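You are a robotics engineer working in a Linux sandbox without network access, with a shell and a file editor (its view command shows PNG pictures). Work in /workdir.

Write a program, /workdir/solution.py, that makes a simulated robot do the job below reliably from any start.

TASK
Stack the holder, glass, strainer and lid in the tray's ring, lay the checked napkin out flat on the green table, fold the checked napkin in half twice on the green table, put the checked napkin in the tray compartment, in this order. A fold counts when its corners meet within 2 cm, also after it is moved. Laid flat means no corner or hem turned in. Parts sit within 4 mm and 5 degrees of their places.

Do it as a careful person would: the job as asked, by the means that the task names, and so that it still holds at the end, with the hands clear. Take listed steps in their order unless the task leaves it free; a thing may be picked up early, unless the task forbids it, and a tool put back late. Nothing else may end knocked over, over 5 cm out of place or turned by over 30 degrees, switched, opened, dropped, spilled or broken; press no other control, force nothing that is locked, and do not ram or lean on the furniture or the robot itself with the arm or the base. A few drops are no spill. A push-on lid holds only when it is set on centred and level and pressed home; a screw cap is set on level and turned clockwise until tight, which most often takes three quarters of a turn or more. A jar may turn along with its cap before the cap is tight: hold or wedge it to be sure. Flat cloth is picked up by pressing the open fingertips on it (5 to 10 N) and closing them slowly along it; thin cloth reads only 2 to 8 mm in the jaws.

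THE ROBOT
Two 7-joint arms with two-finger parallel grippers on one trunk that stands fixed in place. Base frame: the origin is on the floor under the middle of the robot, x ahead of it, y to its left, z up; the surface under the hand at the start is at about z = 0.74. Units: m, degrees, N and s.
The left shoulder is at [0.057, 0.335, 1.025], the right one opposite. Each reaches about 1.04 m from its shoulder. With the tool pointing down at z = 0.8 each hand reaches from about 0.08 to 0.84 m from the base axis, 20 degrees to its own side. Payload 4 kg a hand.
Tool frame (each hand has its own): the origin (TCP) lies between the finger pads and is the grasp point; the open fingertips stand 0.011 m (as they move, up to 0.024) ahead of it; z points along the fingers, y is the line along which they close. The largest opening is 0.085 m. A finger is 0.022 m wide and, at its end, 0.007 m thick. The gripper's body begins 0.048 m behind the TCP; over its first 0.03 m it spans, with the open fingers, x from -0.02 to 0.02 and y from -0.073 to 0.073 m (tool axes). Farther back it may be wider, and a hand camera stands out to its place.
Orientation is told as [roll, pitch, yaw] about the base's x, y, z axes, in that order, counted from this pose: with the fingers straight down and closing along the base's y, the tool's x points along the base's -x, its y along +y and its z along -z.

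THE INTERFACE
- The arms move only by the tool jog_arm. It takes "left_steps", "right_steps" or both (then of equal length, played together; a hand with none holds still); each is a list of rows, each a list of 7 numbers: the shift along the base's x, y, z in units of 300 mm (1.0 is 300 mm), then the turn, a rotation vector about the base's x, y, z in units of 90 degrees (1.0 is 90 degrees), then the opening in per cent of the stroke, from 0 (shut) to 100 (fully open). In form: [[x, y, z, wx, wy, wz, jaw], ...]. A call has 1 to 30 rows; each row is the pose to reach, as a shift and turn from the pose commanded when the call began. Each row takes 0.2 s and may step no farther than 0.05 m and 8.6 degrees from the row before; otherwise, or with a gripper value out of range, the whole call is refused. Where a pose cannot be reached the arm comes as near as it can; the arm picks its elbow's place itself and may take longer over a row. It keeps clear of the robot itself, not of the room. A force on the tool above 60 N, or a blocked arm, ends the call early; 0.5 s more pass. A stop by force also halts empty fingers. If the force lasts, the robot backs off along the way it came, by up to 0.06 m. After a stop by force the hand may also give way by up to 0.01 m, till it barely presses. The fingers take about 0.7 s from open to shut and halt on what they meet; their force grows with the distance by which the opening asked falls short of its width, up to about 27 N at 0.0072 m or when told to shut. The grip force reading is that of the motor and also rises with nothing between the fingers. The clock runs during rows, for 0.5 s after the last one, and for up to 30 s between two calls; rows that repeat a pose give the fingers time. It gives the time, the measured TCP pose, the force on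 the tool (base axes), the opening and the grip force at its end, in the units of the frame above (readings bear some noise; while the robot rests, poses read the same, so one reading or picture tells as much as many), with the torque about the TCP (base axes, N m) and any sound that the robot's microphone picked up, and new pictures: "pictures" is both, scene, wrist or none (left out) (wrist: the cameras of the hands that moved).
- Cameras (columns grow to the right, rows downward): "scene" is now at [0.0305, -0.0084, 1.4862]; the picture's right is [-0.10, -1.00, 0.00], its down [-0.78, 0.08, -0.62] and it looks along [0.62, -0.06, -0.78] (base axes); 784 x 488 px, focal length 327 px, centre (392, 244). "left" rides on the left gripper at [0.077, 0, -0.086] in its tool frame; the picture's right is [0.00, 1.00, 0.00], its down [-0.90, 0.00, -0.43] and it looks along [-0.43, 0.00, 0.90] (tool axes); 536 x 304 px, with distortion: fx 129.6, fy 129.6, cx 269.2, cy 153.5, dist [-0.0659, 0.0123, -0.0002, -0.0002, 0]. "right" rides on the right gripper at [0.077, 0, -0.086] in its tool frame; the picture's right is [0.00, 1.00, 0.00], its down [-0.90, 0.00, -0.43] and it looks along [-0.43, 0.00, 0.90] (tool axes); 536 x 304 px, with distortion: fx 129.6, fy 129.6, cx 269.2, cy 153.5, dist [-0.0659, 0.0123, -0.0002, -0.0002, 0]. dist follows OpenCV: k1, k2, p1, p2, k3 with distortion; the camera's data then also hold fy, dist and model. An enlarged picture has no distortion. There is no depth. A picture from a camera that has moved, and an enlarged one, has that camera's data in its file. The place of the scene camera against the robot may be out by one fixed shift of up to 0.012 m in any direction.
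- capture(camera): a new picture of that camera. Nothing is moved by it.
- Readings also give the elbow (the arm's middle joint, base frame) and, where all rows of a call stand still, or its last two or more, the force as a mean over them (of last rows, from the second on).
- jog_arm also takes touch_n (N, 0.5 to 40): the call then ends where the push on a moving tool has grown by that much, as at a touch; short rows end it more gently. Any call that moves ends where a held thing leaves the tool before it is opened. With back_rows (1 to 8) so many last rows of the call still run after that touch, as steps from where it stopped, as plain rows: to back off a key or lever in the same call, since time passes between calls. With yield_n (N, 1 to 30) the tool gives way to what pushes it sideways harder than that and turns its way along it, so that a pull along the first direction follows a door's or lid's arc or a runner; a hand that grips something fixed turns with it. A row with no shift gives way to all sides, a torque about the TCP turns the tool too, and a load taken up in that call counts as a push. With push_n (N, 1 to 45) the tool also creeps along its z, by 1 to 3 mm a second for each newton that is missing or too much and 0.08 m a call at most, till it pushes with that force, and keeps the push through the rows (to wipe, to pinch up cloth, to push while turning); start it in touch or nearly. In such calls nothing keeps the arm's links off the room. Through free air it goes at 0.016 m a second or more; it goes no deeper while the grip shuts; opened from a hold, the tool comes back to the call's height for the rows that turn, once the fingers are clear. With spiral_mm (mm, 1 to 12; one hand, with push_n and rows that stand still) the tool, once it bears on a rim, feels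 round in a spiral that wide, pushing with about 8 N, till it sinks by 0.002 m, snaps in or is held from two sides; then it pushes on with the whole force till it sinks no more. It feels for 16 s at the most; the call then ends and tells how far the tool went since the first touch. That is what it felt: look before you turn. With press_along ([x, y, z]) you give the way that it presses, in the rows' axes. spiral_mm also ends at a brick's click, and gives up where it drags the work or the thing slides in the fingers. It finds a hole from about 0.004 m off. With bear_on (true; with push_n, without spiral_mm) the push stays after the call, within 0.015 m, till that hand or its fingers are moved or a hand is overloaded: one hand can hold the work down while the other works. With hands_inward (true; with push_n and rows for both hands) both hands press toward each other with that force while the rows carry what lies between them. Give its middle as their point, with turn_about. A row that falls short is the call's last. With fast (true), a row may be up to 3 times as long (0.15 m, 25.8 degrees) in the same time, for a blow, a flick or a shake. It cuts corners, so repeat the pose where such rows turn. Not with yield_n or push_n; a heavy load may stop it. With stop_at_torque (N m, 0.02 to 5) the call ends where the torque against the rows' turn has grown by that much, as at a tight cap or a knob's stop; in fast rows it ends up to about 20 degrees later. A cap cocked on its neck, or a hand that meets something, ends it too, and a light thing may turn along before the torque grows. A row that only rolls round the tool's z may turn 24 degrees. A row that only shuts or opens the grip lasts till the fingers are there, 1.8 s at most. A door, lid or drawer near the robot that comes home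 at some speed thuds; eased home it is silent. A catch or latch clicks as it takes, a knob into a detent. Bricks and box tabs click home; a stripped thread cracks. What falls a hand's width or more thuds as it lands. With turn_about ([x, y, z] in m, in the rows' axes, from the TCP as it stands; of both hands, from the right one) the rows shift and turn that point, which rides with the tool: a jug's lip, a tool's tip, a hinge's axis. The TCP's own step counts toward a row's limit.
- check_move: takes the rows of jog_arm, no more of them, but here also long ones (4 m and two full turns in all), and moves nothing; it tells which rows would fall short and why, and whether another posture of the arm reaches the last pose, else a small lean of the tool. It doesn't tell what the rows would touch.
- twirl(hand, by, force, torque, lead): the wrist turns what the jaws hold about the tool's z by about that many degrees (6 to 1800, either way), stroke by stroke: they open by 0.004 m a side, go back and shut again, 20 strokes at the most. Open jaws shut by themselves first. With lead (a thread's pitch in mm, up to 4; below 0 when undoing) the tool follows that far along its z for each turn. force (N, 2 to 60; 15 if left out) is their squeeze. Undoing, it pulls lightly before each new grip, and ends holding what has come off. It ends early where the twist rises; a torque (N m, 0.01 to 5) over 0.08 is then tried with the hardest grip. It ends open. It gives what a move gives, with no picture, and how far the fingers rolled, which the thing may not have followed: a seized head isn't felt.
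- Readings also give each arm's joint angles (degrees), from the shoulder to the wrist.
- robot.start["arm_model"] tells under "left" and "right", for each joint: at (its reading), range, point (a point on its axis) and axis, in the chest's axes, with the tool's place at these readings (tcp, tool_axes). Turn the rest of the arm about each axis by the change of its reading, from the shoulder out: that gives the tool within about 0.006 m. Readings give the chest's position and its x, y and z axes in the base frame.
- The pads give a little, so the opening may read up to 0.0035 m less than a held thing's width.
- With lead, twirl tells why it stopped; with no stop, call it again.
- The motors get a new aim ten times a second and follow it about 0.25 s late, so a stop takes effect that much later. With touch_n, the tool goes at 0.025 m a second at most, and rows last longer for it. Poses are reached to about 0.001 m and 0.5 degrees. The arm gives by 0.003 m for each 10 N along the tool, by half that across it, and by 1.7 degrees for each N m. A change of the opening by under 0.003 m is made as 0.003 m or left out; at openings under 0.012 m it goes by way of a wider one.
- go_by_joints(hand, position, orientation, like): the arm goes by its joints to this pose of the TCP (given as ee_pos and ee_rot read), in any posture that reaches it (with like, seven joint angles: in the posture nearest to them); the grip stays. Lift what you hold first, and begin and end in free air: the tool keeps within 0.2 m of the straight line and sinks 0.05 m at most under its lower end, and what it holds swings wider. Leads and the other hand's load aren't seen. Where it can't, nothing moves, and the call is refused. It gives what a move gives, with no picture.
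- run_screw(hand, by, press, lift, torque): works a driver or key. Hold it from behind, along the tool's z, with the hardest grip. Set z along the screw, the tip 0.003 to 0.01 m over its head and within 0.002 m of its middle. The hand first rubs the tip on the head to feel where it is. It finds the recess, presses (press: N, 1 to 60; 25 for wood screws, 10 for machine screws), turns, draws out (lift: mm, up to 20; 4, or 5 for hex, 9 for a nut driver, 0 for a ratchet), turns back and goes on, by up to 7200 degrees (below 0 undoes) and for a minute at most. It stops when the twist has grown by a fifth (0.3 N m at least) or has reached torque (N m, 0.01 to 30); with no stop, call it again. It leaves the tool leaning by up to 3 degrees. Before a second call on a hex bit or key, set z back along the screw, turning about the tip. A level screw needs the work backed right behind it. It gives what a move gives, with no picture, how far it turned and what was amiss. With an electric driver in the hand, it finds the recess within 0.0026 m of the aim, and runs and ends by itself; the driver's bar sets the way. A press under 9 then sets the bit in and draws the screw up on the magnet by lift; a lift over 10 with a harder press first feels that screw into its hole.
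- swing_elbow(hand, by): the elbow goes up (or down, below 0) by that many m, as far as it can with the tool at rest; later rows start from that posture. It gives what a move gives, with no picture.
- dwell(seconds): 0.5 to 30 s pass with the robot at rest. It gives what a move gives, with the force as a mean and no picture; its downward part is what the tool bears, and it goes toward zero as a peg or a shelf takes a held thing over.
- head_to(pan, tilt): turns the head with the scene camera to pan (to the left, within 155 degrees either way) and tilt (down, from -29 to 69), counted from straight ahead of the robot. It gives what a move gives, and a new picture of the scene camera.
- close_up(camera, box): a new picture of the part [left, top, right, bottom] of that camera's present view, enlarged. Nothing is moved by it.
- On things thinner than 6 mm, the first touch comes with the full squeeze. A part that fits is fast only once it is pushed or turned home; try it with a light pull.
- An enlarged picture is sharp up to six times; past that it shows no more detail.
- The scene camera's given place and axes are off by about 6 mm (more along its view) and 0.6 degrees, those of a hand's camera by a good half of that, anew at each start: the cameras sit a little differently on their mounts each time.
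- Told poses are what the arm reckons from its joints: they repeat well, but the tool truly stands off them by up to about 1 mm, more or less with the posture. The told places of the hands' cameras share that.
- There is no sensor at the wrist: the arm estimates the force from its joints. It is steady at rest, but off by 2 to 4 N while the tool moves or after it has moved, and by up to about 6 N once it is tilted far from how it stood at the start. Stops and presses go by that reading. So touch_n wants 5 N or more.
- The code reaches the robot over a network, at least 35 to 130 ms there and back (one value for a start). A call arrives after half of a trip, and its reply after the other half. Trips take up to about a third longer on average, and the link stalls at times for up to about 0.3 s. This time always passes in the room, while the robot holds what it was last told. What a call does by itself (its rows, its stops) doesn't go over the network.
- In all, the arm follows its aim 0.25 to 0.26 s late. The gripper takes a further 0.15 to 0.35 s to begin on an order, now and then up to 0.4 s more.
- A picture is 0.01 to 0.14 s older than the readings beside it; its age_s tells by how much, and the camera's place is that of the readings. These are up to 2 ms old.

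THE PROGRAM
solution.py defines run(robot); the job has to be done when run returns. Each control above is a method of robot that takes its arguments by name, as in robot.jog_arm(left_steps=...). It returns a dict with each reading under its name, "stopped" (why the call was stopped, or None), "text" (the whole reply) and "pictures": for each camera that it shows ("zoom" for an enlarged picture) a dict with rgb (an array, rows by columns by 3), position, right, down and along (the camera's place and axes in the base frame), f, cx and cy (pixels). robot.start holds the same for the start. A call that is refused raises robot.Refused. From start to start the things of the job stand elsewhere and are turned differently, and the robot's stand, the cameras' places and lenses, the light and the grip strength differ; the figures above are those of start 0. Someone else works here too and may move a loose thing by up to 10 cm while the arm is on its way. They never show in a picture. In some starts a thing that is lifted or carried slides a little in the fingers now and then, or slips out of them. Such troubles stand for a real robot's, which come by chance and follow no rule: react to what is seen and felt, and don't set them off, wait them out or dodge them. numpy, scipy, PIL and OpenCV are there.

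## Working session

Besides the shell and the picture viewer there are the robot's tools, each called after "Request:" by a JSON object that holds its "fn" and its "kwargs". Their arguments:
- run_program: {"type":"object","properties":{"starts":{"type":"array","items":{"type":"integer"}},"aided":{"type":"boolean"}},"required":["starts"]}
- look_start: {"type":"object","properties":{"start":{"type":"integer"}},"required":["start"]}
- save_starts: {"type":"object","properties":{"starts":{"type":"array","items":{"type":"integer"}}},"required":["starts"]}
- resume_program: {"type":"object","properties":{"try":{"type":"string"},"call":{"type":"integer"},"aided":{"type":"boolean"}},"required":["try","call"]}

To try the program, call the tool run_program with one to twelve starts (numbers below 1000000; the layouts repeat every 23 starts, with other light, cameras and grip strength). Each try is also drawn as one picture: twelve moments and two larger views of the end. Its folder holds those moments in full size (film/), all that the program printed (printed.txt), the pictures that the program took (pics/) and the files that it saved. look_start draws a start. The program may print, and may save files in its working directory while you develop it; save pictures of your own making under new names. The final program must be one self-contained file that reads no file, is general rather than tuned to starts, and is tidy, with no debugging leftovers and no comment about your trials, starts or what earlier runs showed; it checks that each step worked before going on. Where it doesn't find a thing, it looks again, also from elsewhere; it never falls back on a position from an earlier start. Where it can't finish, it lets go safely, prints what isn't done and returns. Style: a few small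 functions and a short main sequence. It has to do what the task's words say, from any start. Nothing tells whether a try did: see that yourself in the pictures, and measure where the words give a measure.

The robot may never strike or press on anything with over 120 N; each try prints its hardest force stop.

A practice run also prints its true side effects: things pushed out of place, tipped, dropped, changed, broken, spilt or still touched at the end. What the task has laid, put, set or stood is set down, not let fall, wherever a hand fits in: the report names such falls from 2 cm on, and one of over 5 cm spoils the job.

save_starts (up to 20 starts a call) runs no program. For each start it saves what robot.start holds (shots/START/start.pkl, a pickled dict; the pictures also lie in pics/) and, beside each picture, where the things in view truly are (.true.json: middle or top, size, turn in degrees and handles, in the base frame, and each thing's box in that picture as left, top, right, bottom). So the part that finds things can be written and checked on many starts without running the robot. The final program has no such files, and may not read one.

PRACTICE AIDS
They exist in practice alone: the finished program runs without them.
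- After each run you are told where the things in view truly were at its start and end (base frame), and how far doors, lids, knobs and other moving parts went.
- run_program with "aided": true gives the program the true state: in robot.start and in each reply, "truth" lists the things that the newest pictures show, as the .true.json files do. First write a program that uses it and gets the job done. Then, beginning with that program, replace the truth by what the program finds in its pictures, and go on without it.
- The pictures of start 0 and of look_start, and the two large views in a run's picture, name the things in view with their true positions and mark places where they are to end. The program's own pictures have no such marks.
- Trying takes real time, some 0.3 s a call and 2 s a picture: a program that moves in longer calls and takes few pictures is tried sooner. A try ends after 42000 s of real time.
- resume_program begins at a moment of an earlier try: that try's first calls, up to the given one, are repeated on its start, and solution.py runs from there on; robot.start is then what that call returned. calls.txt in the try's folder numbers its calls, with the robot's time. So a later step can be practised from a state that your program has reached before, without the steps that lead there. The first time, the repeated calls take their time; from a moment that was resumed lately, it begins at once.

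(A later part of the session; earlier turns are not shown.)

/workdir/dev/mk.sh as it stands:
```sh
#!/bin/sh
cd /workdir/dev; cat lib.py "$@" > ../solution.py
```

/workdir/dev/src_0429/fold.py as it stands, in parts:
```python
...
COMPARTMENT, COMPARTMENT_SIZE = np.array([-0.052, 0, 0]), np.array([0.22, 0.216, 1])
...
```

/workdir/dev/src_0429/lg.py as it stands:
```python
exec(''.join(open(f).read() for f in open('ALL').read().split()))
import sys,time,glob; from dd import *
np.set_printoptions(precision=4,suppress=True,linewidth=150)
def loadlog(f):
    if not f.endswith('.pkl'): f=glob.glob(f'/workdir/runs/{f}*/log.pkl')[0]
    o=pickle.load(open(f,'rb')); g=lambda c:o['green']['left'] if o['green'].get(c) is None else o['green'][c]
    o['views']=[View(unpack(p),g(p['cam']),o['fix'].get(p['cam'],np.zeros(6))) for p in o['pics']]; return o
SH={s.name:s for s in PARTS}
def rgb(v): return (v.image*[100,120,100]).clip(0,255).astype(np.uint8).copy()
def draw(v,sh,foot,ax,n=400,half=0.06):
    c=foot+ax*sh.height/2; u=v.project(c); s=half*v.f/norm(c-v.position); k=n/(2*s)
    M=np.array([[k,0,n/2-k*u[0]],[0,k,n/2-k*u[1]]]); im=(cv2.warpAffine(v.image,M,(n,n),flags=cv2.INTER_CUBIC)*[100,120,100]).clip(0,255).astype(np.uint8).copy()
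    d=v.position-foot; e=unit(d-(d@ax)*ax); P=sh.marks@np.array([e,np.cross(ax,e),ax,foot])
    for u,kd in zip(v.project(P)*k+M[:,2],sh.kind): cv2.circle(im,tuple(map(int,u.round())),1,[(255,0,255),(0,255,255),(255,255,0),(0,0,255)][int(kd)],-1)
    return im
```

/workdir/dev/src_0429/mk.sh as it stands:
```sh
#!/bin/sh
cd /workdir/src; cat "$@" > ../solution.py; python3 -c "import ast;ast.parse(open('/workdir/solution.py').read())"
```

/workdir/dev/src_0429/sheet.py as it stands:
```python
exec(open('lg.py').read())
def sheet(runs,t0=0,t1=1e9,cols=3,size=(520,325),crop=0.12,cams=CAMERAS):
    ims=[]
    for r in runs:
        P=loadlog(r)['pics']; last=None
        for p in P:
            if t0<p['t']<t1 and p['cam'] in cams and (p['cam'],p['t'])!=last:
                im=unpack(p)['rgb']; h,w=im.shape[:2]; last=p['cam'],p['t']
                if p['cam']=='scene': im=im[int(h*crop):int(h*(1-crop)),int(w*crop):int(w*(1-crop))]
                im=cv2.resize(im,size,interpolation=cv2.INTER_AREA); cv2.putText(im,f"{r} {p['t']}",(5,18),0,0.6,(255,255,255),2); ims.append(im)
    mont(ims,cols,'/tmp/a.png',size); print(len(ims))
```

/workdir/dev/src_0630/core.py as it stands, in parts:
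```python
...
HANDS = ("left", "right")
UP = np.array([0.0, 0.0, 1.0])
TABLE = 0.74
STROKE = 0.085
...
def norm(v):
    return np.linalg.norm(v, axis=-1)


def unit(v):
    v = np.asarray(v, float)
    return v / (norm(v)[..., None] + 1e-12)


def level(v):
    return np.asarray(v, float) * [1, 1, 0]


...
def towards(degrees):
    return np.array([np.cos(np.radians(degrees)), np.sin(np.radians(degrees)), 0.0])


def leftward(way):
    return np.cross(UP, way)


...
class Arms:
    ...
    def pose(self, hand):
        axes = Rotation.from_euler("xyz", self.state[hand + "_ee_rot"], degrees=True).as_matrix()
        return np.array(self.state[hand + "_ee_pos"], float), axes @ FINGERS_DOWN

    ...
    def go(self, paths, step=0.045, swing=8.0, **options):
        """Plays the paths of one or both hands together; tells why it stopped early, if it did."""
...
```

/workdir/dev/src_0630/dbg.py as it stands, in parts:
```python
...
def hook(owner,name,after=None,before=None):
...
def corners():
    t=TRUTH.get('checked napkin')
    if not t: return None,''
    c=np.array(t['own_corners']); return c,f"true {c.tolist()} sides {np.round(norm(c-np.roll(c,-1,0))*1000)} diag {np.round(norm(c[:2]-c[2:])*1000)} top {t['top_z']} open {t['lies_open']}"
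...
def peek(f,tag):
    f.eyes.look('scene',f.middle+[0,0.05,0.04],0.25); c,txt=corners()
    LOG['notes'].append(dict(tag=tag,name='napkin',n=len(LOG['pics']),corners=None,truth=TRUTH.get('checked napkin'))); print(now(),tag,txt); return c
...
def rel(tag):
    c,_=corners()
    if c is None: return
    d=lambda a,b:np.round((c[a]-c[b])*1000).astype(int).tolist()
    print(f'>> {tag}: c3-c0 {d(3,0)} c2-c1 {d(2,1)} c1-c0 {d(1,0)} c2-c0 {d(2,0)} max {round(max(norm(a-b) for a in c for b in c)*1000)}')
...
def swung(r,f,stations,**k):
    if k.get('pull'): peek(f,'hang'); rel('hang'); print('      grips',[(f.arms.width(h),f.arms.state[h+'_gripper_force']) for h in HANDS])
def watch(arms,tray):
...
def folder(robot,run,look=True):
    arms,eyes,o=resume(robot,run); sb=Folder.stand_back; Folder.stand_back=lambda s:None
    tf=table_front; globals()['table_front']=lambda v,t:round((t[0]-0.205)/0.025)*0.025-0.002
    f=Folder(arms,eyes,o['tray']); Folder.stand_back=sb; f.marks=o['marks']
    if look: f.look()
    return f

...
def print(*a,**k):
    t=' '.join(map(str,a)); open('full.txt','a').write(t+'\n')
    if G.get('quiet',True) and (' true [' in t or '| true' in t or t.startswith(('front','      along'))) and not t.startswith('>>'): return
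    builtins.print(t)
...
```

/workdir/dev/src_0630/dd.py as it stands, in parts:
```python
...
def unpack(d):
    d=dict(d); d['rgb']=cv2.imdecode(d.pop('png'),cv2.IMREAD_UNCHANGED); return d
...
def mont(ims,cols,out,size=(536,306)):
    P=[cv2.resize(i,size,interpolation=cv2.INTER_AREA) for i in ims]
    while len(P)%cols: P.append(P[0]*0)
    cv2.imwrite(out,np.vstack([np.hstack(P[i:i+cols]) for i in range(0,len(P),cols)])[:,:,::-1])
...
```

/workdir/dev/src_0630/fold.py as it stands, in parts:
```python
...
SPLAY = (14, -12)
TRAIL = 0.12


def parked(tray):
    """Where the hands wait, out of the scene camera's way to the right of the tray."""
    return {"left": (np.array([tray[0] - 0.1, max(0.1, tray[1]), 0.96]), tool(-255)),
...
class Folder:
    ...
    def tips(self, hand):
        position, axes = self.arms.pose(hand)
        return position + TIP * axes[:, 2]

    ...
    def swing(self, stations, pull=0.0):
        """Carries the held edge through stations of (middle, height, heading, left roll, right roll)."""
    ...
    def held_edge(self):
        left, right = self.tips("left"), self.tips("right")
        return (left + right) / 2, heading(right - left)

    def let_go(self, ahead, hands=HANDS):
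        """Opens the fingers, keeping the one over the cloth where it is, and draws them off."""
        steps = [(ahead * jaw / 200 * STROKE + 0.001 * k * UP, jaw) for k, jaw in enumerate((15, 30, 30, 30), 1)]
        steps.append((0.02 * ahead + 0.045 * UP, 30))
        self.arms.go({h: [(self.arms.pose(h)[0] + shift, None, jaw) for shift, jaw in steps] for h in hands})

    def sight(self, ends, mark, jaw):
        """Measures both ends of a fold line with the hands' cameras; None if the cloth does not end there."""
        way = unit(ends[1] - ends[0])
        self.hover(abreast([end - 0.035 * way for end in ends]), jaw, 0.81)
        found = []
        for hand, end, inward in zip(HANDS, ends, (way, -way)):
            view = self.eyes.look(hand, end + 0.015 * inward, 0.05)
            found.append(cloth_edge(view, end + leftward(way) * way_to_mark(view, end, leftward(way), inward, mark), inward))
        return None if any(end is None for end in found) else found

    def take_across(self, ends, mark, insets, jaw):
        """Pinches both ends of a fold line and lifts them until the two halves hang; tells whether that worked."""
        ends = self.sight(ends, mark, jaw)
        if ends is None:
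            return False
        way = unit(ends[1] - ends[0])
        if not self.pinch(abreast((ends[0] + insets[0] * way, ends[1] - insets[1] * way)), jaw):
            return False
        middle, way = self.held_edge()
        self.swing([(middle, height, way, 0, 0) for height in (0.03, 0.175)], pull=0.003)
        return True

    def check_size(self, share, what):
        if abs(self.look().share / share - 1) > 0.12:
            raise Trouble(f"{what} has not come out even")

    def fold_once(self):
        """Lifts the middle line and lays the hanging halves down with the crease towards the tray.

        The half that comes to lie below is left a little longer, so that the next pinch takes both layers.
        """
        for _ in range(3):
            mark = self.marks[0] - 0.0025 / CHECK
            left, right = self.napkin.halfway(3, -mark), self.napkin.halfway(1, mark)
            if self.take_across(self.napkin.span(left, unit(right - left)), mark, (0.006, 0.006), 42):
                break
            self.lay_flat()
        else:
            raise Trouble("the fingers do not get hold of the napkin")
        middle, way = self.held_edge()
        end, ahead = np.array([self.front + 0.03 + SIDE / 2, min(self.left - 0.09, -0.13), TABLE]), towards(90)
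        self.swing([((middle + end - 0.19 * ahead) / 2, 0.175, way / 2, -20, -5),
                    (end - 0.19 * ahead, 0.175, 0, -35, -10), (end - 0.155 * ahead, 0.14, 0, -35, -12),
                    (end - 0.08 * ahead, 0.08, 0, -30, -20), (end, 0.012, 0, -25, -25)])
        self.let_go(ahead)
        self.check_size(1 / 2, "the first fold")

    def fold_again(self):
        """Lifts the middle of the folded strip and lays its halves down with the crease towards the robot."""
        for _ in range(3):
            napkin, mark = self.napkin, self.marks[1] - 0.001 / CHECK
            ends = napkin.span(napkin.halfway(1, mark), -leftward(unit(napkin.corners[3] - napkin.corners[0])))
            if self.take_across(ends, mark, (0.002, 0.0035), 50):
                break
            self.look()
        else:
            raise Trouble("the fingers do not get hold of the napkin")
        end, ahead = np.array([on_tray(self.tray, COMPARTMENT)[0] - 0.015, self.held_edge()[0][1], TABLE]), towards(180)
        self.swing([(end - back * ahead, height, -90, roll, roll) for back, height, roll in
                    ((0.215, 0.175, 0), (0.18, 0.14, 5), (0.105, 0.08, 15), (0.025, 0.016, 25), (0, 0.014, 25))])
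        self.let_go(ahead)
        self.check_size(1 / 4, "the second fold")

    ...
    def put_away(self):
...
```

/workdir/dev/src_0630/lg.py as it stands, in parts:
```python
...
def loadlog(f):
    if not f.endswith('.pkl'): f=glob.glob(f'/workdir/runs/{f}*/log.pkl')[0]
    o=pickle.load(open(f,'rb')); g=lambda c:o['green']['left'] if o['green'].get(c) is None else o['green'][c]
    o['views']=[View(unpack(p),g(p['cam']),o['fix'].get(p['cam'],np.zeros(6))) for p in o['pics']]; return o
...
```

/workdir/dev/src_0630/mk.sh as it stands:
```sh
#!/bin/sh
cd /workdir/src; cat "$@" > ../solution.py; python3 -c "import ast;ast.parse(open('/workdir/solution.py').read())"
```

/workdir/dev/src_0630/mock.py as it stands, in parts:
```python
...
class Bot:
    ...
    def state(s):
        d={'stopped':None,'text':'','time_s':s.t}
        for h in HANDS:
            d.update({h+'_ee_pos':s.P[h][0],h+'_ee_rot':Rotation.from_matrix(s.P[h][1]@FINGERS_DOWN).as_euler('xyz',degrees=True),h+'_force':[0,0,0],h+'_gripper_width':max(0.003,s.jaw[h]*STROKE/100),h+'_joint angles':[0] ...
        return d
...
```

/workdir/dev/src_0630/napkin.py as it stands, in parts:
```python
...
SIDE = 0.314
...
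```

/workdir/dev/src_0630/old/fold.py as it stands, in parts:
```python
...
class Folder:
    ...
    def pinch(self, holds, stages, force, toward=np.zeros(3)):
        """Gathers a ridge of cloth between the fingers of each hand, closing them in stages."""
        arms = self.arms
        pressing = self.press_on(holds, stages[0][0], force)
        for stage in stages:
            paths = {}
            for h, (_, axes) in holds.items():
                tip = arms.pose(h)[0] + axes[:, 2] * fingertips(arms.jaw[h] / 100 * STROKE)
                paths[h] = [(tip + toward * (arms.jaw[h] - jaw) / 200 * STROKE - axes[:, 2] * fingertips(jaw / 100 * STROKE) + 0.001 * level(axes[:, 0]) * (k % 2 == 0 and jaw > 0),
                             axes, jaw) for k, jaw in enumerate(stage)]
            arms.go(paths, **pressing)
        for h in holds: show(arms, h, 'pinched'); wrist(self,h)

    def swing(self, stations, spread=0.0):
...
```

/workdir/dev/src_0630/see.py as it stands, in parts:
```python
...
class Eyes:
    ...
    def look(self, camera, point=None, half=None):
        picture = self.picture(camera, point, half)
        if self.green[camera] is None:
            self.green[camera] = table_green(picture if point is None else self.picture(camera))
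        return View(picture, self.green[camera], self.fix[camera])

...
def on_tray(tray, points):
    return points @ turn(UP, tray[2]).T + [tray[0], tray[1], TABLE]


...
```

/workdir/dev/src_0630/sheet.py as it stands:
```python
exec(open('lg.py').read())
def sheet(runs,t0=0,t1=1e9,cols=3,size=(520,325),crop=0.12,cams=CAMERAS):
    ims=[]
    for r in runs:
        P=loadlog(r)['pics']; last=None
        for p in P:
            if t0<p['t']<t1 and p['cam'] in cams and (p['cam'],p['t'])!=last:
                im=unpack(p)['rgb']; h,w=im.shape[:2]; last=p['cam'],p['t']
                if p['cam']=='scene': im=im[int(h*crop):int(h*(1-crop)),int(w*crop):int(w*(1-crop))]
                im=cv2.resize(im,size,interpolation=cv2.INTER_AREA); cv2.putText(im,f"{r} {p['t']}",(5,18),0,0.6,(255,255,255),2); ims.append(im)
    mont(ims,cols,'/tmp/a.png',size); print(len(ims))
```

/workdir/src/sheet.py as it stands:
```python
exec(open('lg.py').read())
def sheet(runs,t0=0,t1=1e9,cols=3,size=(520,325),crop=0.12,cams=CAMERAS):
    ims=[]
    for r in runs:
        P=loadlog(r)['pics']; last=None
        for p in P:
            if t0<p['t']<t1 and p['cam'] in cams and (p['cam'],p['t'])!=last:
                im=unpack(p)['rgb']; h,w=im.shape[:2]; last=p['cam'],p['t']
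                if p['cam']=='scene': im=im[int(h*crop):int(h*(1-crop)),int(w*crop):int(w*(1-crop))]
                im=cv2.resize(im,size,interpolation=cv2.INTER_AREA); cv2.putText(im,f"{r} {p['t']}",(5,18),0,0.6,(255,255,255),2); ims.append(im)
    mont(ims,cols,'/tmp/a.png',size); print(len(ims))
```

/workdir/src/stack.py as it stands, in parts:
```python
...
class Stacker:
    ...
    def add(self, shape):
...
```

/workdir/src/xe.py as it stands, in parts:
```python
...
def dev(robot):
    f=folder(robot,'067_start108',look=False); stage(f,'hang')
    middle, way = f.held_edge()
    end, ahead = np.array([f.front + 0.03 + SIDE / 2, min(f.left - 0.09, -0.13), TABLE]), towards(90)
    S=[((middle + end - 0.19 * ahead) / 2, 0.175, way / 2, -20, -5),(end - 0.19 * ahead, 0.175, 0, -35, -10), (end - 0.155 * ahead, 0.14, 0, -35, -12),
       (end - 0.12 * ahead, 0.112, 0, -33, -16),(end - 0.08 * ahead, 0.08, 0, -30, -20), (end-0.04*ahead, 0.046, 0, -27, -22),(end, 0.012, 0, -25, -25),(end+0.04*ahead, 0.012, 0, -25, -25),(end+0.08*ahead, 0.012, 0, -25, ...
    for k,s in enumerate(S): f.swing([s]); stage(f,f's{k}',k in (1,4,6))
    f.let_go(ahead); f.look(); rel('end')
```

Request:
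{"fn": "resume_program", "kwargs": {"try": "067_start108", "call": 195, "aided": true}}

```text
start 108: the program ran to its end; ended at 310 s after 40 calls; force stops 0; side effects: none; picture: runs/068_start108/film.png
truly, at the start (base frame, m): glass holder middle [0.771, 0.412, 0.78], turned 177.0 degrees; tea glass middle [0.633, 0.53, 0.769], turned -175.0 degrees; tea strainer middle [0.545, 0.398, 0.783], turned -89.0 degrees; strainer lid middle [0.461, 0.374, 0.766], turned 121.0 degrees; checked napkin middle [0.626, -0.146, 0.752], its own corners [[0.54, -0.042, 0.741], [0.433, -0.187, 0.741], [0.721, -0.245, 0.741], [0.818, -0.098, 0.741]], 56% lying open; green table top [0.715, 0.11, 0.74], turned -90.0 degrees; tray compartment top [0.528, 0.195, 0.746], turned -90.0 degrees; narrow board middle [0.6, 0.399, 0.746], turned -89.0 degrees; tea tray middle [0.58, 0.195, 0.75], turned -90.0 degrees
truly, at the end (base frame, m): glass holder middle [0.684, 0.208, 0.775], turned 115.0 degrees; tea glass middle [0.689, 0.195, 0.801], turned 93.0 degrees; tea strainer middle [0.689, 0.194, 0.824], turned -98.0 degrees; strainer lid middle [0.691, 0.194, 0.863], turned 121.0 degrees; checked napkin middle [0.462, -0.161, 0.749], its own corners [[0.358, -0.109, 0.663], [0.532, -0.239, 0.741], [0.574, -0.207, 0.741], [0.37, -0.161, 0.741]], 35% lying open; green table top [0.715, 0.11, 0.74], turned -90.0 degrees; tray compartment top [0.528, 0.195, 0.746], turned -90.0 degrees; narrow board middle [0.6, 0.399, 0.746], turned -89.0 degrees; tea tray middle [0.58, 0.195, 0.75], turned -90.0 degrees
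truly, parts that move: work kitchen light switch turns from 0 (shut) to 14 (open) degrees: 14 at the start, 14 to 14 on the way, 14 at the end; hall light switch turns from 0 (shut) to 14 (open) degrees: 14 at the start, 14 to 14 on the way, 14 at the end; shoe brush drawer slides from 0 (shut) to 192 (open) mm: 0 at the start, 0 to 0 on the way, 0 at the end
>> hang: c3-c0 [4, 13, -2] c2-c1 [5, 0, 2] back [1, 10, 9, -12] z [38, 26, 28, 36] w 0.002 0.002
>> s0: c3-c0 [17, -15, -6] c2-c1 [38, 11, 2] back [1, 11, 0, 16] z [66, 1, 3, 60] w 0.0024 0.0016
>> s1: c3-c0 [-7, -21, -5] c2-c1 [28, 39, 0] back [-38, -81, -119, -17] z [55, 1, 1, 50] w 0.0024 0.0016
>> s2: c3-c0 [11, -25, -10] c2-c1 [28, 39, 0] back [-25, -46, -85, 0] z [11, 1, 1, 1] w 0.0024 0.0016
>> s3: c3-c0 [10, -30, 0] c2-c1 [28, 39, 0] back [10, -9, -48, 40] z [1, 1, 1, 1] w 0.0024 0.0016
>> s4: c3-c0 [26, -39, 40] c2-c1 [28, 39, 0] back [42, 30, -9, 81] z [-40, 1, 1, 0] w 0.0024 0.0016
>> s5: c3-c0 [30, -52, 61] c2-c1 [28, 39, 1] back [64, 70, 31, 116] z [-61, 1, 2, 0] w 0.0024 0.0016
>> s6: c3-c0 [26, -45, 72] c2-c1 [28, 38, 0] back [72, 110, 72, 117] z [-71, 1, 1, 1] w 0.0024 0.0016
>> s7: c3-c0 [22, -48, 75] c2-c1 [31, 37, 0] back [67, 151, 114, 115] z [-73, 1, 1, 2] w 0.0024 0.0016
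>> s8: c3-c0 [16, -53, 77] c2-c1 [41, 32, 0] back [62, 189, 157, 114] z [-76, 1, 1, 1] w 0.0024 0.0016
TROUBLE the napkin is not to be seen
real 264.6724786758423
```

```bash
cd /workdir/src; python3 - <<'EOF'
exec(open('sheet.py').read()); sheet(['068_start108'],0,1e9,cols=4,size=(440,300),crop=0.0,cams=('scene',))
EOF
cat ../runs/068_start108/calls.txt | tail -42 | tr '\n' ';'
```

```text
12
194 277.8 s close_up;195 280.4 s jog_arm;196 281.5 s dwell;197 281.6 s capture;198 281.7 s capture;199 281.8 s capture;200 281.9 s close_up;201 282.1 s close_up;202 284.2 s jog_arm;203 284.3 s close_up;204 287.1 s jog_arm;205 287.2 s close_up;206 287.3 s close_up;207 287.4 s close_up;208 289.2 s jog_arm;209 289.4 s close_up;210 291.1 s jog_arm;211 291.2 s close_up;212 292.4 s jog_arm;213 292.6 s close_up;214 292.7 s close_up;215 292.8 s close_up;216 293.8 s jog_arm;217 293.9 s close_up;218 295.1 s jog_arm;219 295.2 s close_up;220 295.4 s close_up;221 295.5 s close_up;222 296.7 s jog_arm;223 296.8 s close_up;224 298.2 s jog_arm;225 298.3 s close_up;226 300.8 s jog_arm;227 302.8 s jog_arm;228 307.1 s jog_arm;229 307.2 s close_up;230 307.4 s close_up;231 307.5 s close_up;232 309.9 s jog_arm;233 310.1 s close_up;234 310.2 s close_up;235 310.4 s close_up;
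```

View /tmp/a.png

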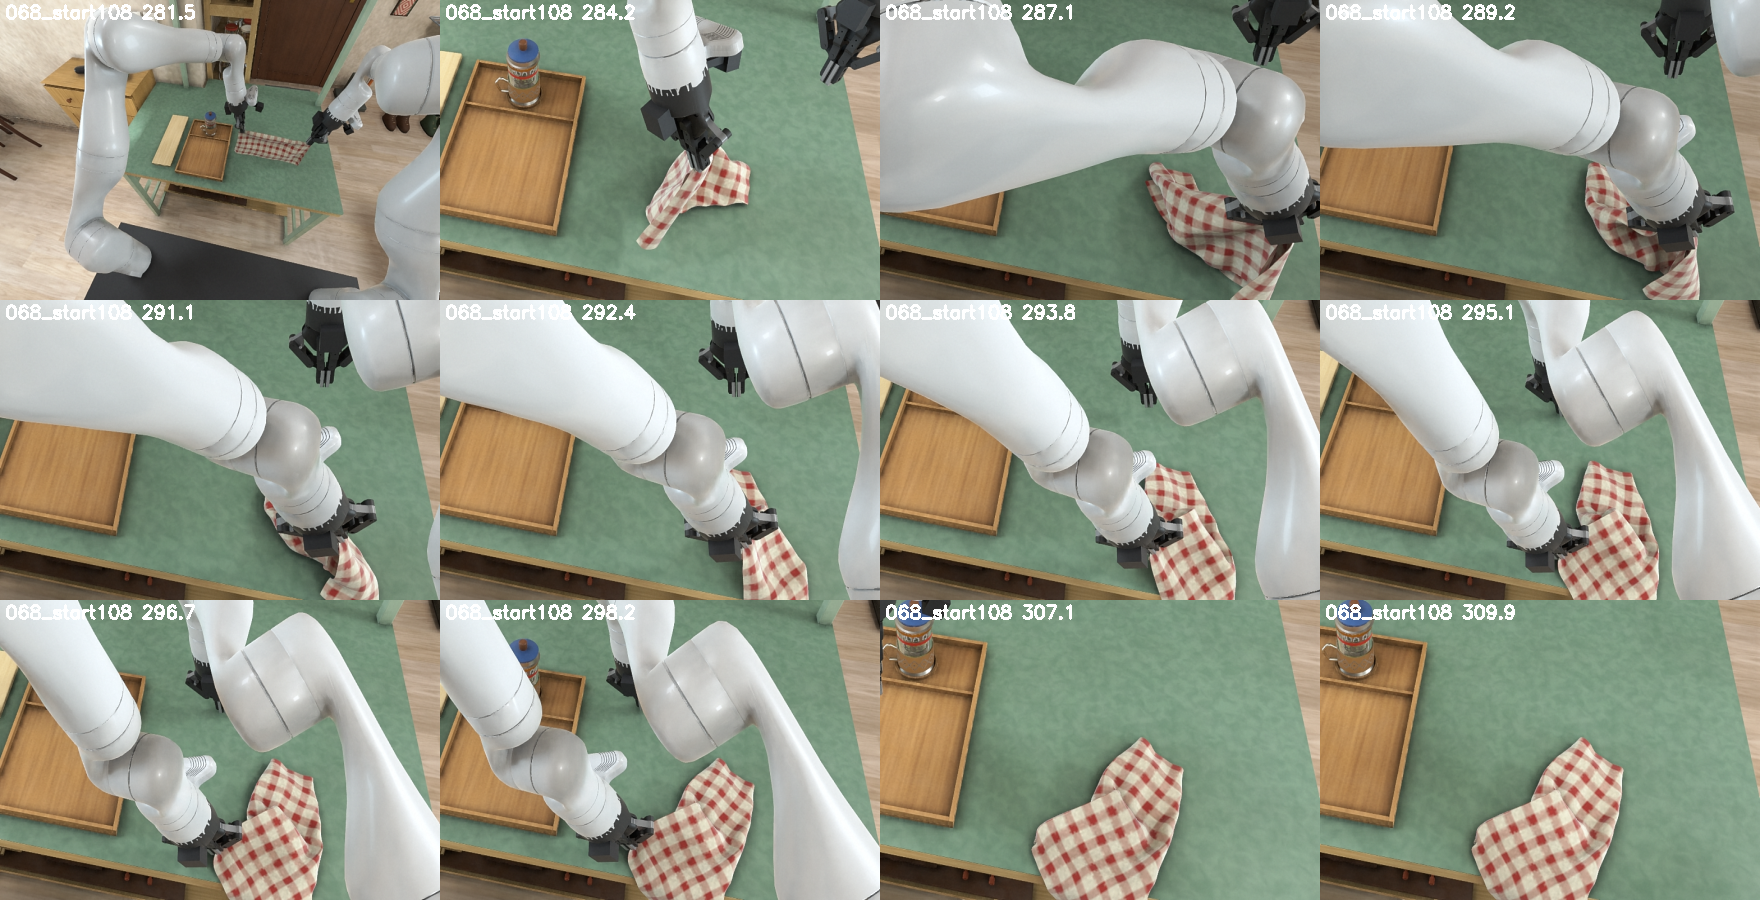

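```bash
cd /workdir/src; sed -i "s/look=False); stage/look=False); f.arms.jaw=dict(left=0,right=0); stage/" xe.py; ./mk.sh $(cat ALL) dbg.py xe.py
```

```text
(no output)
```

Request:
{"fn": "resume_program", "kwargs": {"try": "067_start108", "call": 195, "aided": true}}

```text
start 108: the program ran to its end; ended at 306 s after 34 calls; force stops 0; side effects: none; picture: runs/069_start108/film.png
truly, at the start (base frame, m): glass holder middle [0.771, 0.412, 0.78], turned 177.0 degrees; tea glass middle [0.633, 0.53, 0.769], turned -175.0 degrees; tea strainer middle [0.545, 0.398, 0.783], turned -89.0 degrees; strainer lid middle [0.461, 0.374, 0.766], turned 121.0 degrees; checked napkin middle [0.626, -0.146, 0.752], its own corners [[0.54, -0.042, 0.741], [0.433, -0.187, 0.741], [0.721, -0.245, 0.741], [0.818, -0.098, 0.741]], 56% lying open; green table top [0.715, 0.11, 0.74], turned -90.0 degrees; tray compartment top [0.528, 0.195, 0.746], turned -90.0 degrees; narrow board middle [0.6, 0.399, 0.746], turned -89.0 degrees; tea tray middle [0.58, 0.195, 0.75], turned -90.0 degrees
truly, at the end (base frame, m): glass holder middle [0.684, 0.208, 0.775], turned 115.0 degrees; tea glass middle [0.689, 0.195, 0.801], turned 93.0 degrees; tea strainer middle [0.689, 0.194, 0.824], turned -98.0 degrees; strainer lid middle [0.691, 0.194, 0.863], turned 121.0 degrees; checked napkin middle [0.556, -0.108, 0.742], its own corners [[0.392, -0.182, 0.741], [0.705, -0.191, 0.741], [0.719, -0.165, 0.742], [0.4, -0.184, 0.741]], 50% lying open; green table top [0.715, 0.11, 0.74], turned -90.0 degrees; tray compartment top [0.528, 0.195, 0.746], turned -90.0 degrees; tea tray middle [0.58, 0.195, 0.75], turned -90.0 degrees; narrow board middle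 [0.6, 0.399, 0.746], turned -89.0 degrees
>> hang: c3-c0 [4, 13, -2] c2-c1 [5, 0, 2] back [1, 10, 9, -12] z [38, 26, 28, 36] w 0.002 0.002
>> s0: c3-c0 [5, 12, -6] c2-c1 [6, 2, 2] back [1, 17, 15, -11] z [41, 31, 33, 35] w 0.002 0.002
>> s1: c3-c0 [4, 4, -12] c2-c1 [8, -6, 7] back [-13, 1, 7, -17] z [46, 30, 37, 34] w 0.002 0.002
>> s2: c3-c0 [5, -5, -9] c2-c1 [11, 8, 2] back [-5, 18, 10, 0] z [10, 1, 3, 1] w 0.002 0.002
>> s3: c3-c0 [6, -3, 0] c2-c1 [17, 12, 0] back [37, 47, 35, 40] z [1, 1, 1, 1] w 0.002 0.002
>> s4: c3-c0 [5, 3, 0] c2-c1 [19, 12, 1] back [85, 87, 75, 82] z [1, 1, 2, 1] w 0.002 0.002
>> s5: c3-c0 [5, 0, 0] c2-c1 [14, 18, 1] back [118, 127, 109, 118] z [1, 1, 2, 1] w 0.002 0.002
>> s6: c3-c0 [7, -3, 0] c2-c1 [13, 25, 1] back [134, 141, 116, 137] z [1, 1, 2, 1] w 0.002 0.002
>> s7: c3-c0 [8, -4, 0] c2-c1 [13, 26, 1] back [134, 141, 115, 138] z [1, 1, 2, 1] w 0.002 0.002
>> s8: c3-c0 [8, -3, 0] c2-c1 [13, 27, 1] back [133, 141, 114, 136] z [1, 1, 2, 1] w 0.002 0.002
>> end: c3-c0 [8, -2, 0] c2-c1 [14, 26, 1] c1-c0 [313, -9, 0] c2-c0 [327, 17, 1] max 327
real 284.63558864593506
```

```bash
cd /workdir/src; python3 - <<'EOF'
exec(open('sheet.py').read())
P=loadlog('069_start108')['pics']; ims=[]
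print([(p['cam'],p['t']) for p in P])
for p in P:
    if p['cam']!='scene': ims.append(unpack(p)['rgb'])
S=[unpack(p)['rgb'] for p in P if p['cam']=='scene']
ims+= [S[k] for k in (1,2,-4,-3,-2,-1)]
mont(ims,3,'/tmp/a.png',(560,340))
EOF
```

```text
[('scene', 281.5), ('scene', 281.5), ('scene', 284.9), ('scene', 287.0), ('left', 287.0), ('right', 287.0), ('scene', 288.5), ('scene', 290.4), ('scene', 292.3), ('left', 292.3), ('right', 292.3), ('scene', 294.4), ('scene', 296.3), ('left', 296.3), ('right', 296.3), ('scene', 298.1), ('scene', 299.6), ('scene', 306.1)]
```

View /tmp/a.png

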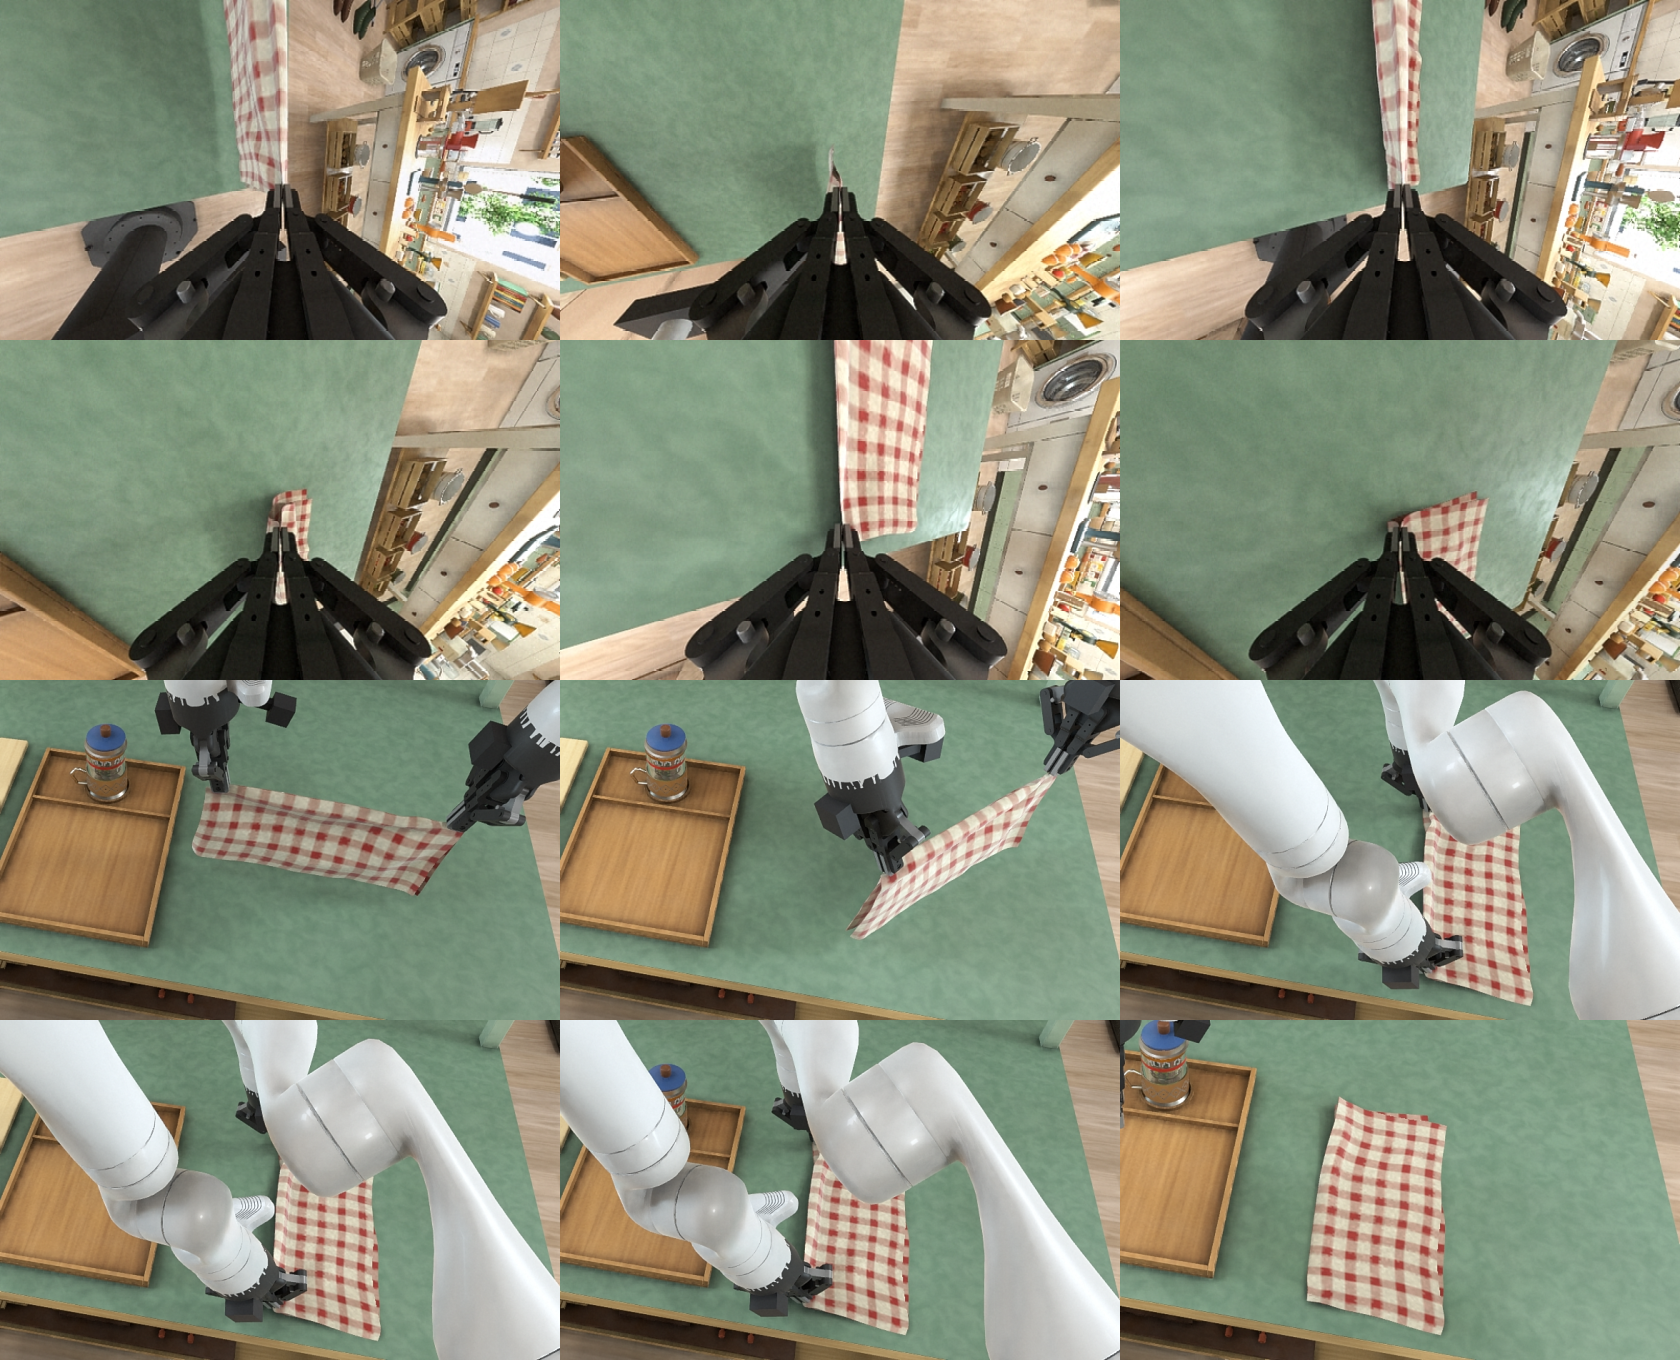

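```bash
cd /workdir/src; cat > xe.py <<'EOF'
def stage(f,tag,wrist=False):
    peek(f,tag); c,_=corners(); L,R=f.tips('left'),f.tips('right'); w=unit(level(R-L)); n=leftward(w)
    d=lambda a,b:np.round(np.array([(c[a]-c[b])@w,(c[a]-c[b])@n,c[a][2]-c[b][2]])*1000).astype(int).tolist()
    lean=[[round(float(np.degrees(np.arcsin(f.arms.pose(h)[1][:,2]@u)))) for u in (w,n)] for h in HANDS]
    print(f">> {tag}: c3-c0 {d(3,0)} c2-c1 {d(2,1)} back {np.round((L-c)@n*1000).astype(int).tolist()} z {np.round((c[:,2]-TABLE)*1000).astype(int).tolist()} lean {lean}")
    if wrist:
        for h in HANDS: f.eyes.look(h)
def lay(f,tag,end,way,sign,prof):
    ahead=sign*leftward(towards(way))
    S=[(end-b*ahead,h,way,-sign*r0,-sign*r1) for b,h,r0,r1 in prof]
    f.swing(S); stage(f,tag); f.swing([(end-0.08*ahead,0.11,way,*S[-2][3:]),S[0]])
def dev(robot):
    f=folder(robot,'067_start108',look=False); f.arms.jaw=dict(left=0,right=0); stage(f,'hang')
    middle, way = f.held_edge(); e=np.array([0.47,middle[1],TABLE])
    lay(f,'A near 25/12',e,-90,-1,[(0.19,0.175,0,0),(0.155,0.14,8,8),(0.08,0.08,18,18),(0,0.012,25,25)])
    lay(f,'B near 42/20',e,-90,-1,[(0.22,0.175,10,10),(0.185,0.14,20,20),(0.11,0.08,33,33),(0.04,0.035,42,42),(0,0.02,42,42)])
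    end = np.array([f.front + 0.03 + SIDE / 2, -0.13, TABLE])
    f.swing([(np.array([0.6,-0.22,0]),0.175,-45,-20,-5)])
    lay(f,'C side 40/25',end,0,1,[(0.22,0.175,35,10),(0.185,0.14,38,20),(0.11,0.08,42,33),(0.04,0.04,45,40),(0,0.025,45,40)])
    lay(f,'D side 25/30',end,0,1,[(0.22,0.175,35,10),(0.185,0.14,35,12),(0.11,0.08,30,20),(0.04,0.045,27,25),(0,0.03,25,25)])
    lay(f,'E side 25/12',end,0,1,[(0.19,0.175,35,10),(0.155,0.14,35,12),(0.08,0.08,30,20),(0,0.012,25,25)])
EOF
./mk.sh $(cat ALL) dbg.py xe.py
```

```text
(no output)
```

Request:
{"fn": "resume_program", "kwargs": {"try": "067_start108", "call": 195, "aided": true}}

```text
start 108: the program ran to its end; ended at 323 s after 23 calls; force stops 0; side effects: tea napkin is still touched; picture: runs/070_start108/film.png
truly, at the start (base frame, m): glass holder middle [0.771, 0.412, 0.78], turned 177.0 degrees; tea glass middle [0.633, 0.53, 0.769], turned -175.0 degrees; tea strainer middle [0.545, 0.398, 0.783], turned -89.0 degrees; strainer lid middle [0.461, 0.374, 0.766], turned 121.0 degrees; checked napkin middle [0.626, -0.146, 0.752], its own corners [[0.54, -0.042, 0.741], [0.433, -0.187, 0.741], [0.721, -0.245, 0.741], [0.818, -0.098, 0.741]], 56% lying open; green table top [0.715, 0.11, 0.74], turned -90.0 degrees; tray compartment top [0.528, 0.195, 0.746], turned -90.0 degrees; narrow board middle [0.6, 0.399, 0.746], turned -89.0 degrees; tea tray middle [0.58, 0.195, 0.75], turned -90.0 degrees
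truly, at the end (base frame, m): glass holder middle [0.684, 0.208, 0.775], turned 115.0 degrees; tea glass middle [0.689, 0.195, 0.801], turned 93.0 degrees; strainer lid middle [0.691, 0.194, 0.863], turned 121.0 degrees; checked napkin middle [0.557, -0.324, 0.847], its own corners [[0.39, -0.324, 0.784], [0.705, -0.331, 0.77], [0.715, -0.331, 0.776], [0.397, -0.329, 0.774]], 11% lying open; green table top [0.715, 0.11, 0.74], turned -90.0 degrees; tray compartment top [0.528, 0.195, 0.746], turned -90.0 degrees
>> hang: c3-c0 [4, 13, -2] c2-c1 [5, 0, 2] back [1, 10, 9, -12] z [38, 26, 28, 36] lean [[14, 0], [-12, 0]]
>> A near 25/12: c3-c0 [8, 23, -7] c2-c1 [15, 1, 0] back [-113, -143, -144, -136] z [8, 1, 1, 1] lean [[14, 24], [-12, 24]]
>> B near 42/20: c3-c0 [6, 7, -3] c2-c1 [9, -2, 0] back [-127, -143, -141, -134] z [7, 1, 1, 4] lean [[14, 41], [-10, 24]]
>> C side 40/25: c3-c0 [3, -4, 0] c2-c1 [8, 5, 1] back [130, 142, 137, 134] z [1, 1, 2, 1] lean [[14, -43], [9, -31]]
>> D side 25/30: c3-c0 [4, -5, 1] c2-c1 [11, 10, 1] back [124, 139, 129, 129] z [1, 1, 2, 2] lean [[14, -24], [4, -19]]
314.9   ! left hand out of reach, approached as far as the arm can: row 2 (row 2: the arm would meet the other arm; short by 0.013 m and 0.0 degrees)
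>> E side 25/12: c3-c0 [5, -1, 0] c2-c1 [10, 8, 1] back [135, 143, 135, 136] z [1, 1, 2, 1] lean [[14, -24], [3, -19]]
real 458.99092507362366
```

```bash
cd /workdir/src; python3 - <<'EOF'
s=open('fold.py').read()
a=s.index("        middle, way = self.held_edge()\n        end, ahead = np.array([self.front + 0.03"); b=s.index('        self.check_size(1 / 2')
s=s[:a]+'''        middle, way = self.held_edge()
        end = np.array([self.front + 0.03 + SIDE / 2, min(self.left - 0.09, -0.13), TABLE])
        self.swing([((middle + end - LANDING[0, 0] * towards(90)) / 2, HANG, way / 2, -20, -5)])
        self.lay_down(end, 0, towards(90), (-35, -10), (-45, -38))
'''+s[b:]
a=s.index("        end, ahead = np.array([on_tray(self.tray, COMPARTMENT)[0] - 0.015"); b=s.index('        self.check_size(1 / 4')
s=s[:a]+'''        self.lay_down(np.array([0.56, self.held_edge()[0][1], TABLE]), -90, towards(180), (10, 10), (42, 42))
'''+s[b:]
s=s.replace('''    def check_size(self''','''    def lay_down(self, end, way, ahead, first, last):
        """Trails the hanging cloth onto the table while the hands roll over, so that it leaves the fingers nearly straight."""
        self.swing([(end - back * ahead, height, way, *np.add(first, share * np.subtract(last, first)))
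                    for back, height, share in LANDING])
        self.let_go(ahead)

    def check_size(self''')
s=s.replace("for height in (0.03, 0.175)]","for height in (0.03, HANG)]")
s=s.replace("TRAIL = 0.12\n","TRAIL = 0.12\nHANG = 0.175\n# How hanging cloth is laid down: distance still to go, height, and share of the hands' roll.\nLANDING = np.array([(0.22, HANG, 0), (0.185, 0.14, 0.3), (0.11, 0.08, 0.75), (0.04, 0.038, 1), (0, 0.023, 1)])\n")
a=s.index("        steps = [(ahead * jaw / 200"); b=s.index("    def sight(self")
s=s[:a]+'''        paths = {}
        for hand in hands:
            position, axes = self.arms.pose(hand)
            paths[hand] = [(position + ahead * jaw / 200 * STROKE + 0.001 * k * UP, None, jaw) for k, jaw in enumerate((15, 30, 30, 30), 1)]
            paths[hand].append((position + 0.02 * ahead - 0.045 * axes[:, 2],))
        self.arms.go(paths)

'''+s[b:]
open('fold.py','w').write(s)
s=open('xe.py').read()
s=s[:s.index('def dev')]+'''def dev(robot):
    f=folder(robot,'067_start108',look=False); f.arms.jaw=dict(left=0,right=0); stage(f,'hang')
    middle, way = f.held_edge(); F=lambda:(norm(f.tips('left')-f.tips('right')).round(4),[f.arms.state[h+'_force'] for h in HANDS])
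    print(F())
    for k in range(4):
        f.swing([(middle,HANG,way,0,0)],pull=0.0025); stage(f,f'pull{k}'); print(F())
    end = np.array([f.front + 0.03 + SIDE / 2, min(f.left - 0.09, -0.13), TABLE])
    f.swing([((middle + end - LANDING[0, 0] * towards(90)) / 2, HANG, way / 2, -20, -5)])
    hook(Folder,'let_go',before=lambda f,*a:stage(f,'laid'))
    f.lay_down(end, 0, towards(90), (-35, -10), (-45, -38)); f.look(); rel('fold1')
    f.fold_again(); f.put_away()
'''
open('xe.py','w').write(s)
s=open('dbg.py').read()
s=s.replace("    if k.get('pull'): peek","    if k.get('pull') and len(stations)>1: peek")
open('dbg.py','w').write(s)
EOF
./mk.sh $(cat ALL) dbg.py xe.py
```

```text
(no output)
```

Request:
{"fn": "resume_program", "kwargs": {"try": "067_start108", "call": 195, "aided": true}}

```text
start 108: the program ran to its end; ended at 363 s after 57 calls; force stops 0; side effects: none; picture: runs/071_start108/film.png
truly, at the start (base frame, m): glass holder middle [0.771, 0.412, 0.78], turned 177.0 degrees; tea glass middle [0.633, 0.53, 0.769], turned -175.0 degrees; tea strainer middle [0.545, 0.398, 0.783], turned -89.0 degrees; strainer lid middle [0.461, 0.374, 0.766], turned 121.0 degrees; checked napkin middle [0.626, -0.146, 0.752], its own corners [[0.54, -0.042, 0.741], [0.433, -0.187, 0.741], [0.721, -0.245, 0.741], [0.818, -0.098, 0.741]], 56% lying open; green table top [0.715, 0.11, 0.74], turned -90.0 degrees; tray compartment top [0.528, 0.195, 0.746], turned -90.0 degrees; narrow board middle [0.6, 0.399, 0.746], turned -89.0 degrees; tea tray middle [0.58, 0.195, 0.75], turned -90.0 degrees
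truly, at the end (base frame, m): glass holder middle [0.684, 0.208, 0.775], turned 115.0 degrees; tea glass middle [0.689, 0.195, 0.801], turned 93.0 degrees; tea strainer middle [0.689, 0.194, 0.824], turned -98.0 degrees; strainer lid middle [0.691, 0.194, 0.863], turned 121.0 degrees; checked napkin middle [0.528, 0.194, 0.749], its own corners [[0.444, 0.124, 0.75], [0.447, 0.129, 0.751], [0.485, 0.096, 0.747], [0.443, 0.128, 0.75]], 30% lying open; green table top [0.715, 0.11, 0.74], turned -90.0 degrees; tray compartment top [0.528, 0.195, 0.746], turned -90.0 degrees; narrow board middle [0.6, 0.399, 0.746], turned -89.0 degrees; tea tray middle [0.58, 0.195, 0.75], turned -90.0 degrees
>> hang: c3-c0 [4, 13, -2] c2-c1 [5, 0, 2] back [1, 10, 9, -12] z [38, 26, 28, 36] lean [[14, 0], [-12, 0]]
(np.float64(0.281), [[0.6, 1.7, 2.1], [-1.0, 1.1, -0.3]])
>> pull0: c3-c0 [4, 12, -1] c2-c1 [5, 1, 3] back [0, 9, 8, -12] z [40, 29, 32, 39] lean [[14, 0], [-12, 0]]
(np.float64(0.2832), [[0.4, 1.3, 1.1], [0.5, 0.4, -0.9]])
>> pull1: c3-c0 [4, 12, -1] c2-c1 [4, 1, 3] back [0, 9, 8, -13] z [40, 28, 31, 39] lean [[14, 0], [-12, 0]]
(np.float64(0.2857), [[-1.0, 1.5, 0.0], [-0.7, 1.7, 0.9]])
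>> pull2: c3-c0 [3, 10, -1] c2-c1 [6, 1, 7] back [-2, 8, 7, -12] z [40, 29, 36, 39] lean [[14, 0], [-12, 0]]
(np.float64(0.2889), [[-1.2, 0.4, 0.1], [-0.5, 1.3, 0.0]])
>> pull3: c3-c0 [3, 4, -1] c2-c1 [6, 3, 7] back [-8, 8, 5, -12] z [39, 29, 36, 38] lean [[14, 0], [-12, 0]]
(np.float64(0.2905), [[-0.5, -1.3, 0.4], [-0.8, 1.9, 0.6]])
>> laid: c3-c0 [7, -6, 1] c2-c1 [13, 24, 1] back [129, 136, 112, 135] z [1, 1, 2, 2] lean [[14, -44], [9, -29]]
>> fold1: c3-c0 [8, -5, 1] c2-c1 [14, 22, 1] c1-c0 [313, -7, 0] c2-c0 [327, 15, 1] max 327
306.2 sight -0.28220302681910026 shift [[-2.6, 1.0], [-1.1, -0.8]] ends [[0.5468, -0.0974], [0.5441, -0.2601]]
      stagger [9.5 9.1]
318.3 pinch True [(0.0024, 29.2, 6.4), (0.0056, 4.6, 3.6)] drift [0.8, 1.5]
>> hang: c3-c0 [-2, -3, 8] c2-c1 [-2, 37, -22] c1-c0 [21, 6, 2] c2-c0 [19, 43, -20] max 58
      grips [(0.0024, 28.8), (0.0024, 29.1)]
>> laid: c3-c0 [2, -5, 0] c2-c1 [-36, 20, -2] back [-131, -136, -156, -126] z [3, 4, 2, 3] lean [[14, 40], [-12, 41]]
329.1   ! right hand out of reach, approached as far as the arm can: row 6 (row 6: joint 4 at its end (1 is at the shoulder); short by 0.022 m and 0.0 degrees)
334.1 == fold_again done; real 415
>> fold_again: c3-c0 [-5, -2, 0] c2-c1 [20, 35, -2] c1-c0 [5, 5, 1] c2-c0 [25, 40, -1] max 52
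349.1 pinch True [(0.002, 28.5, 3.2)] drift [13.6]
>> scooped: c3-c0 [-5, -2, 0] c2-c1 [25, 35, -2] c1-c0 [1, 5, 1] c2-c0 [26, 40, -1] max 52
>> laid: c3-c0 [-4, -1, 0] c2-c1 [31, 38, -4] back [68, 64, 27, 69] z [10, 11, 7, 10] lean [[20, 0], [0, 0]]
TROUBLE the napkin does not lie folded in the compartment
real 592.560720205307
```

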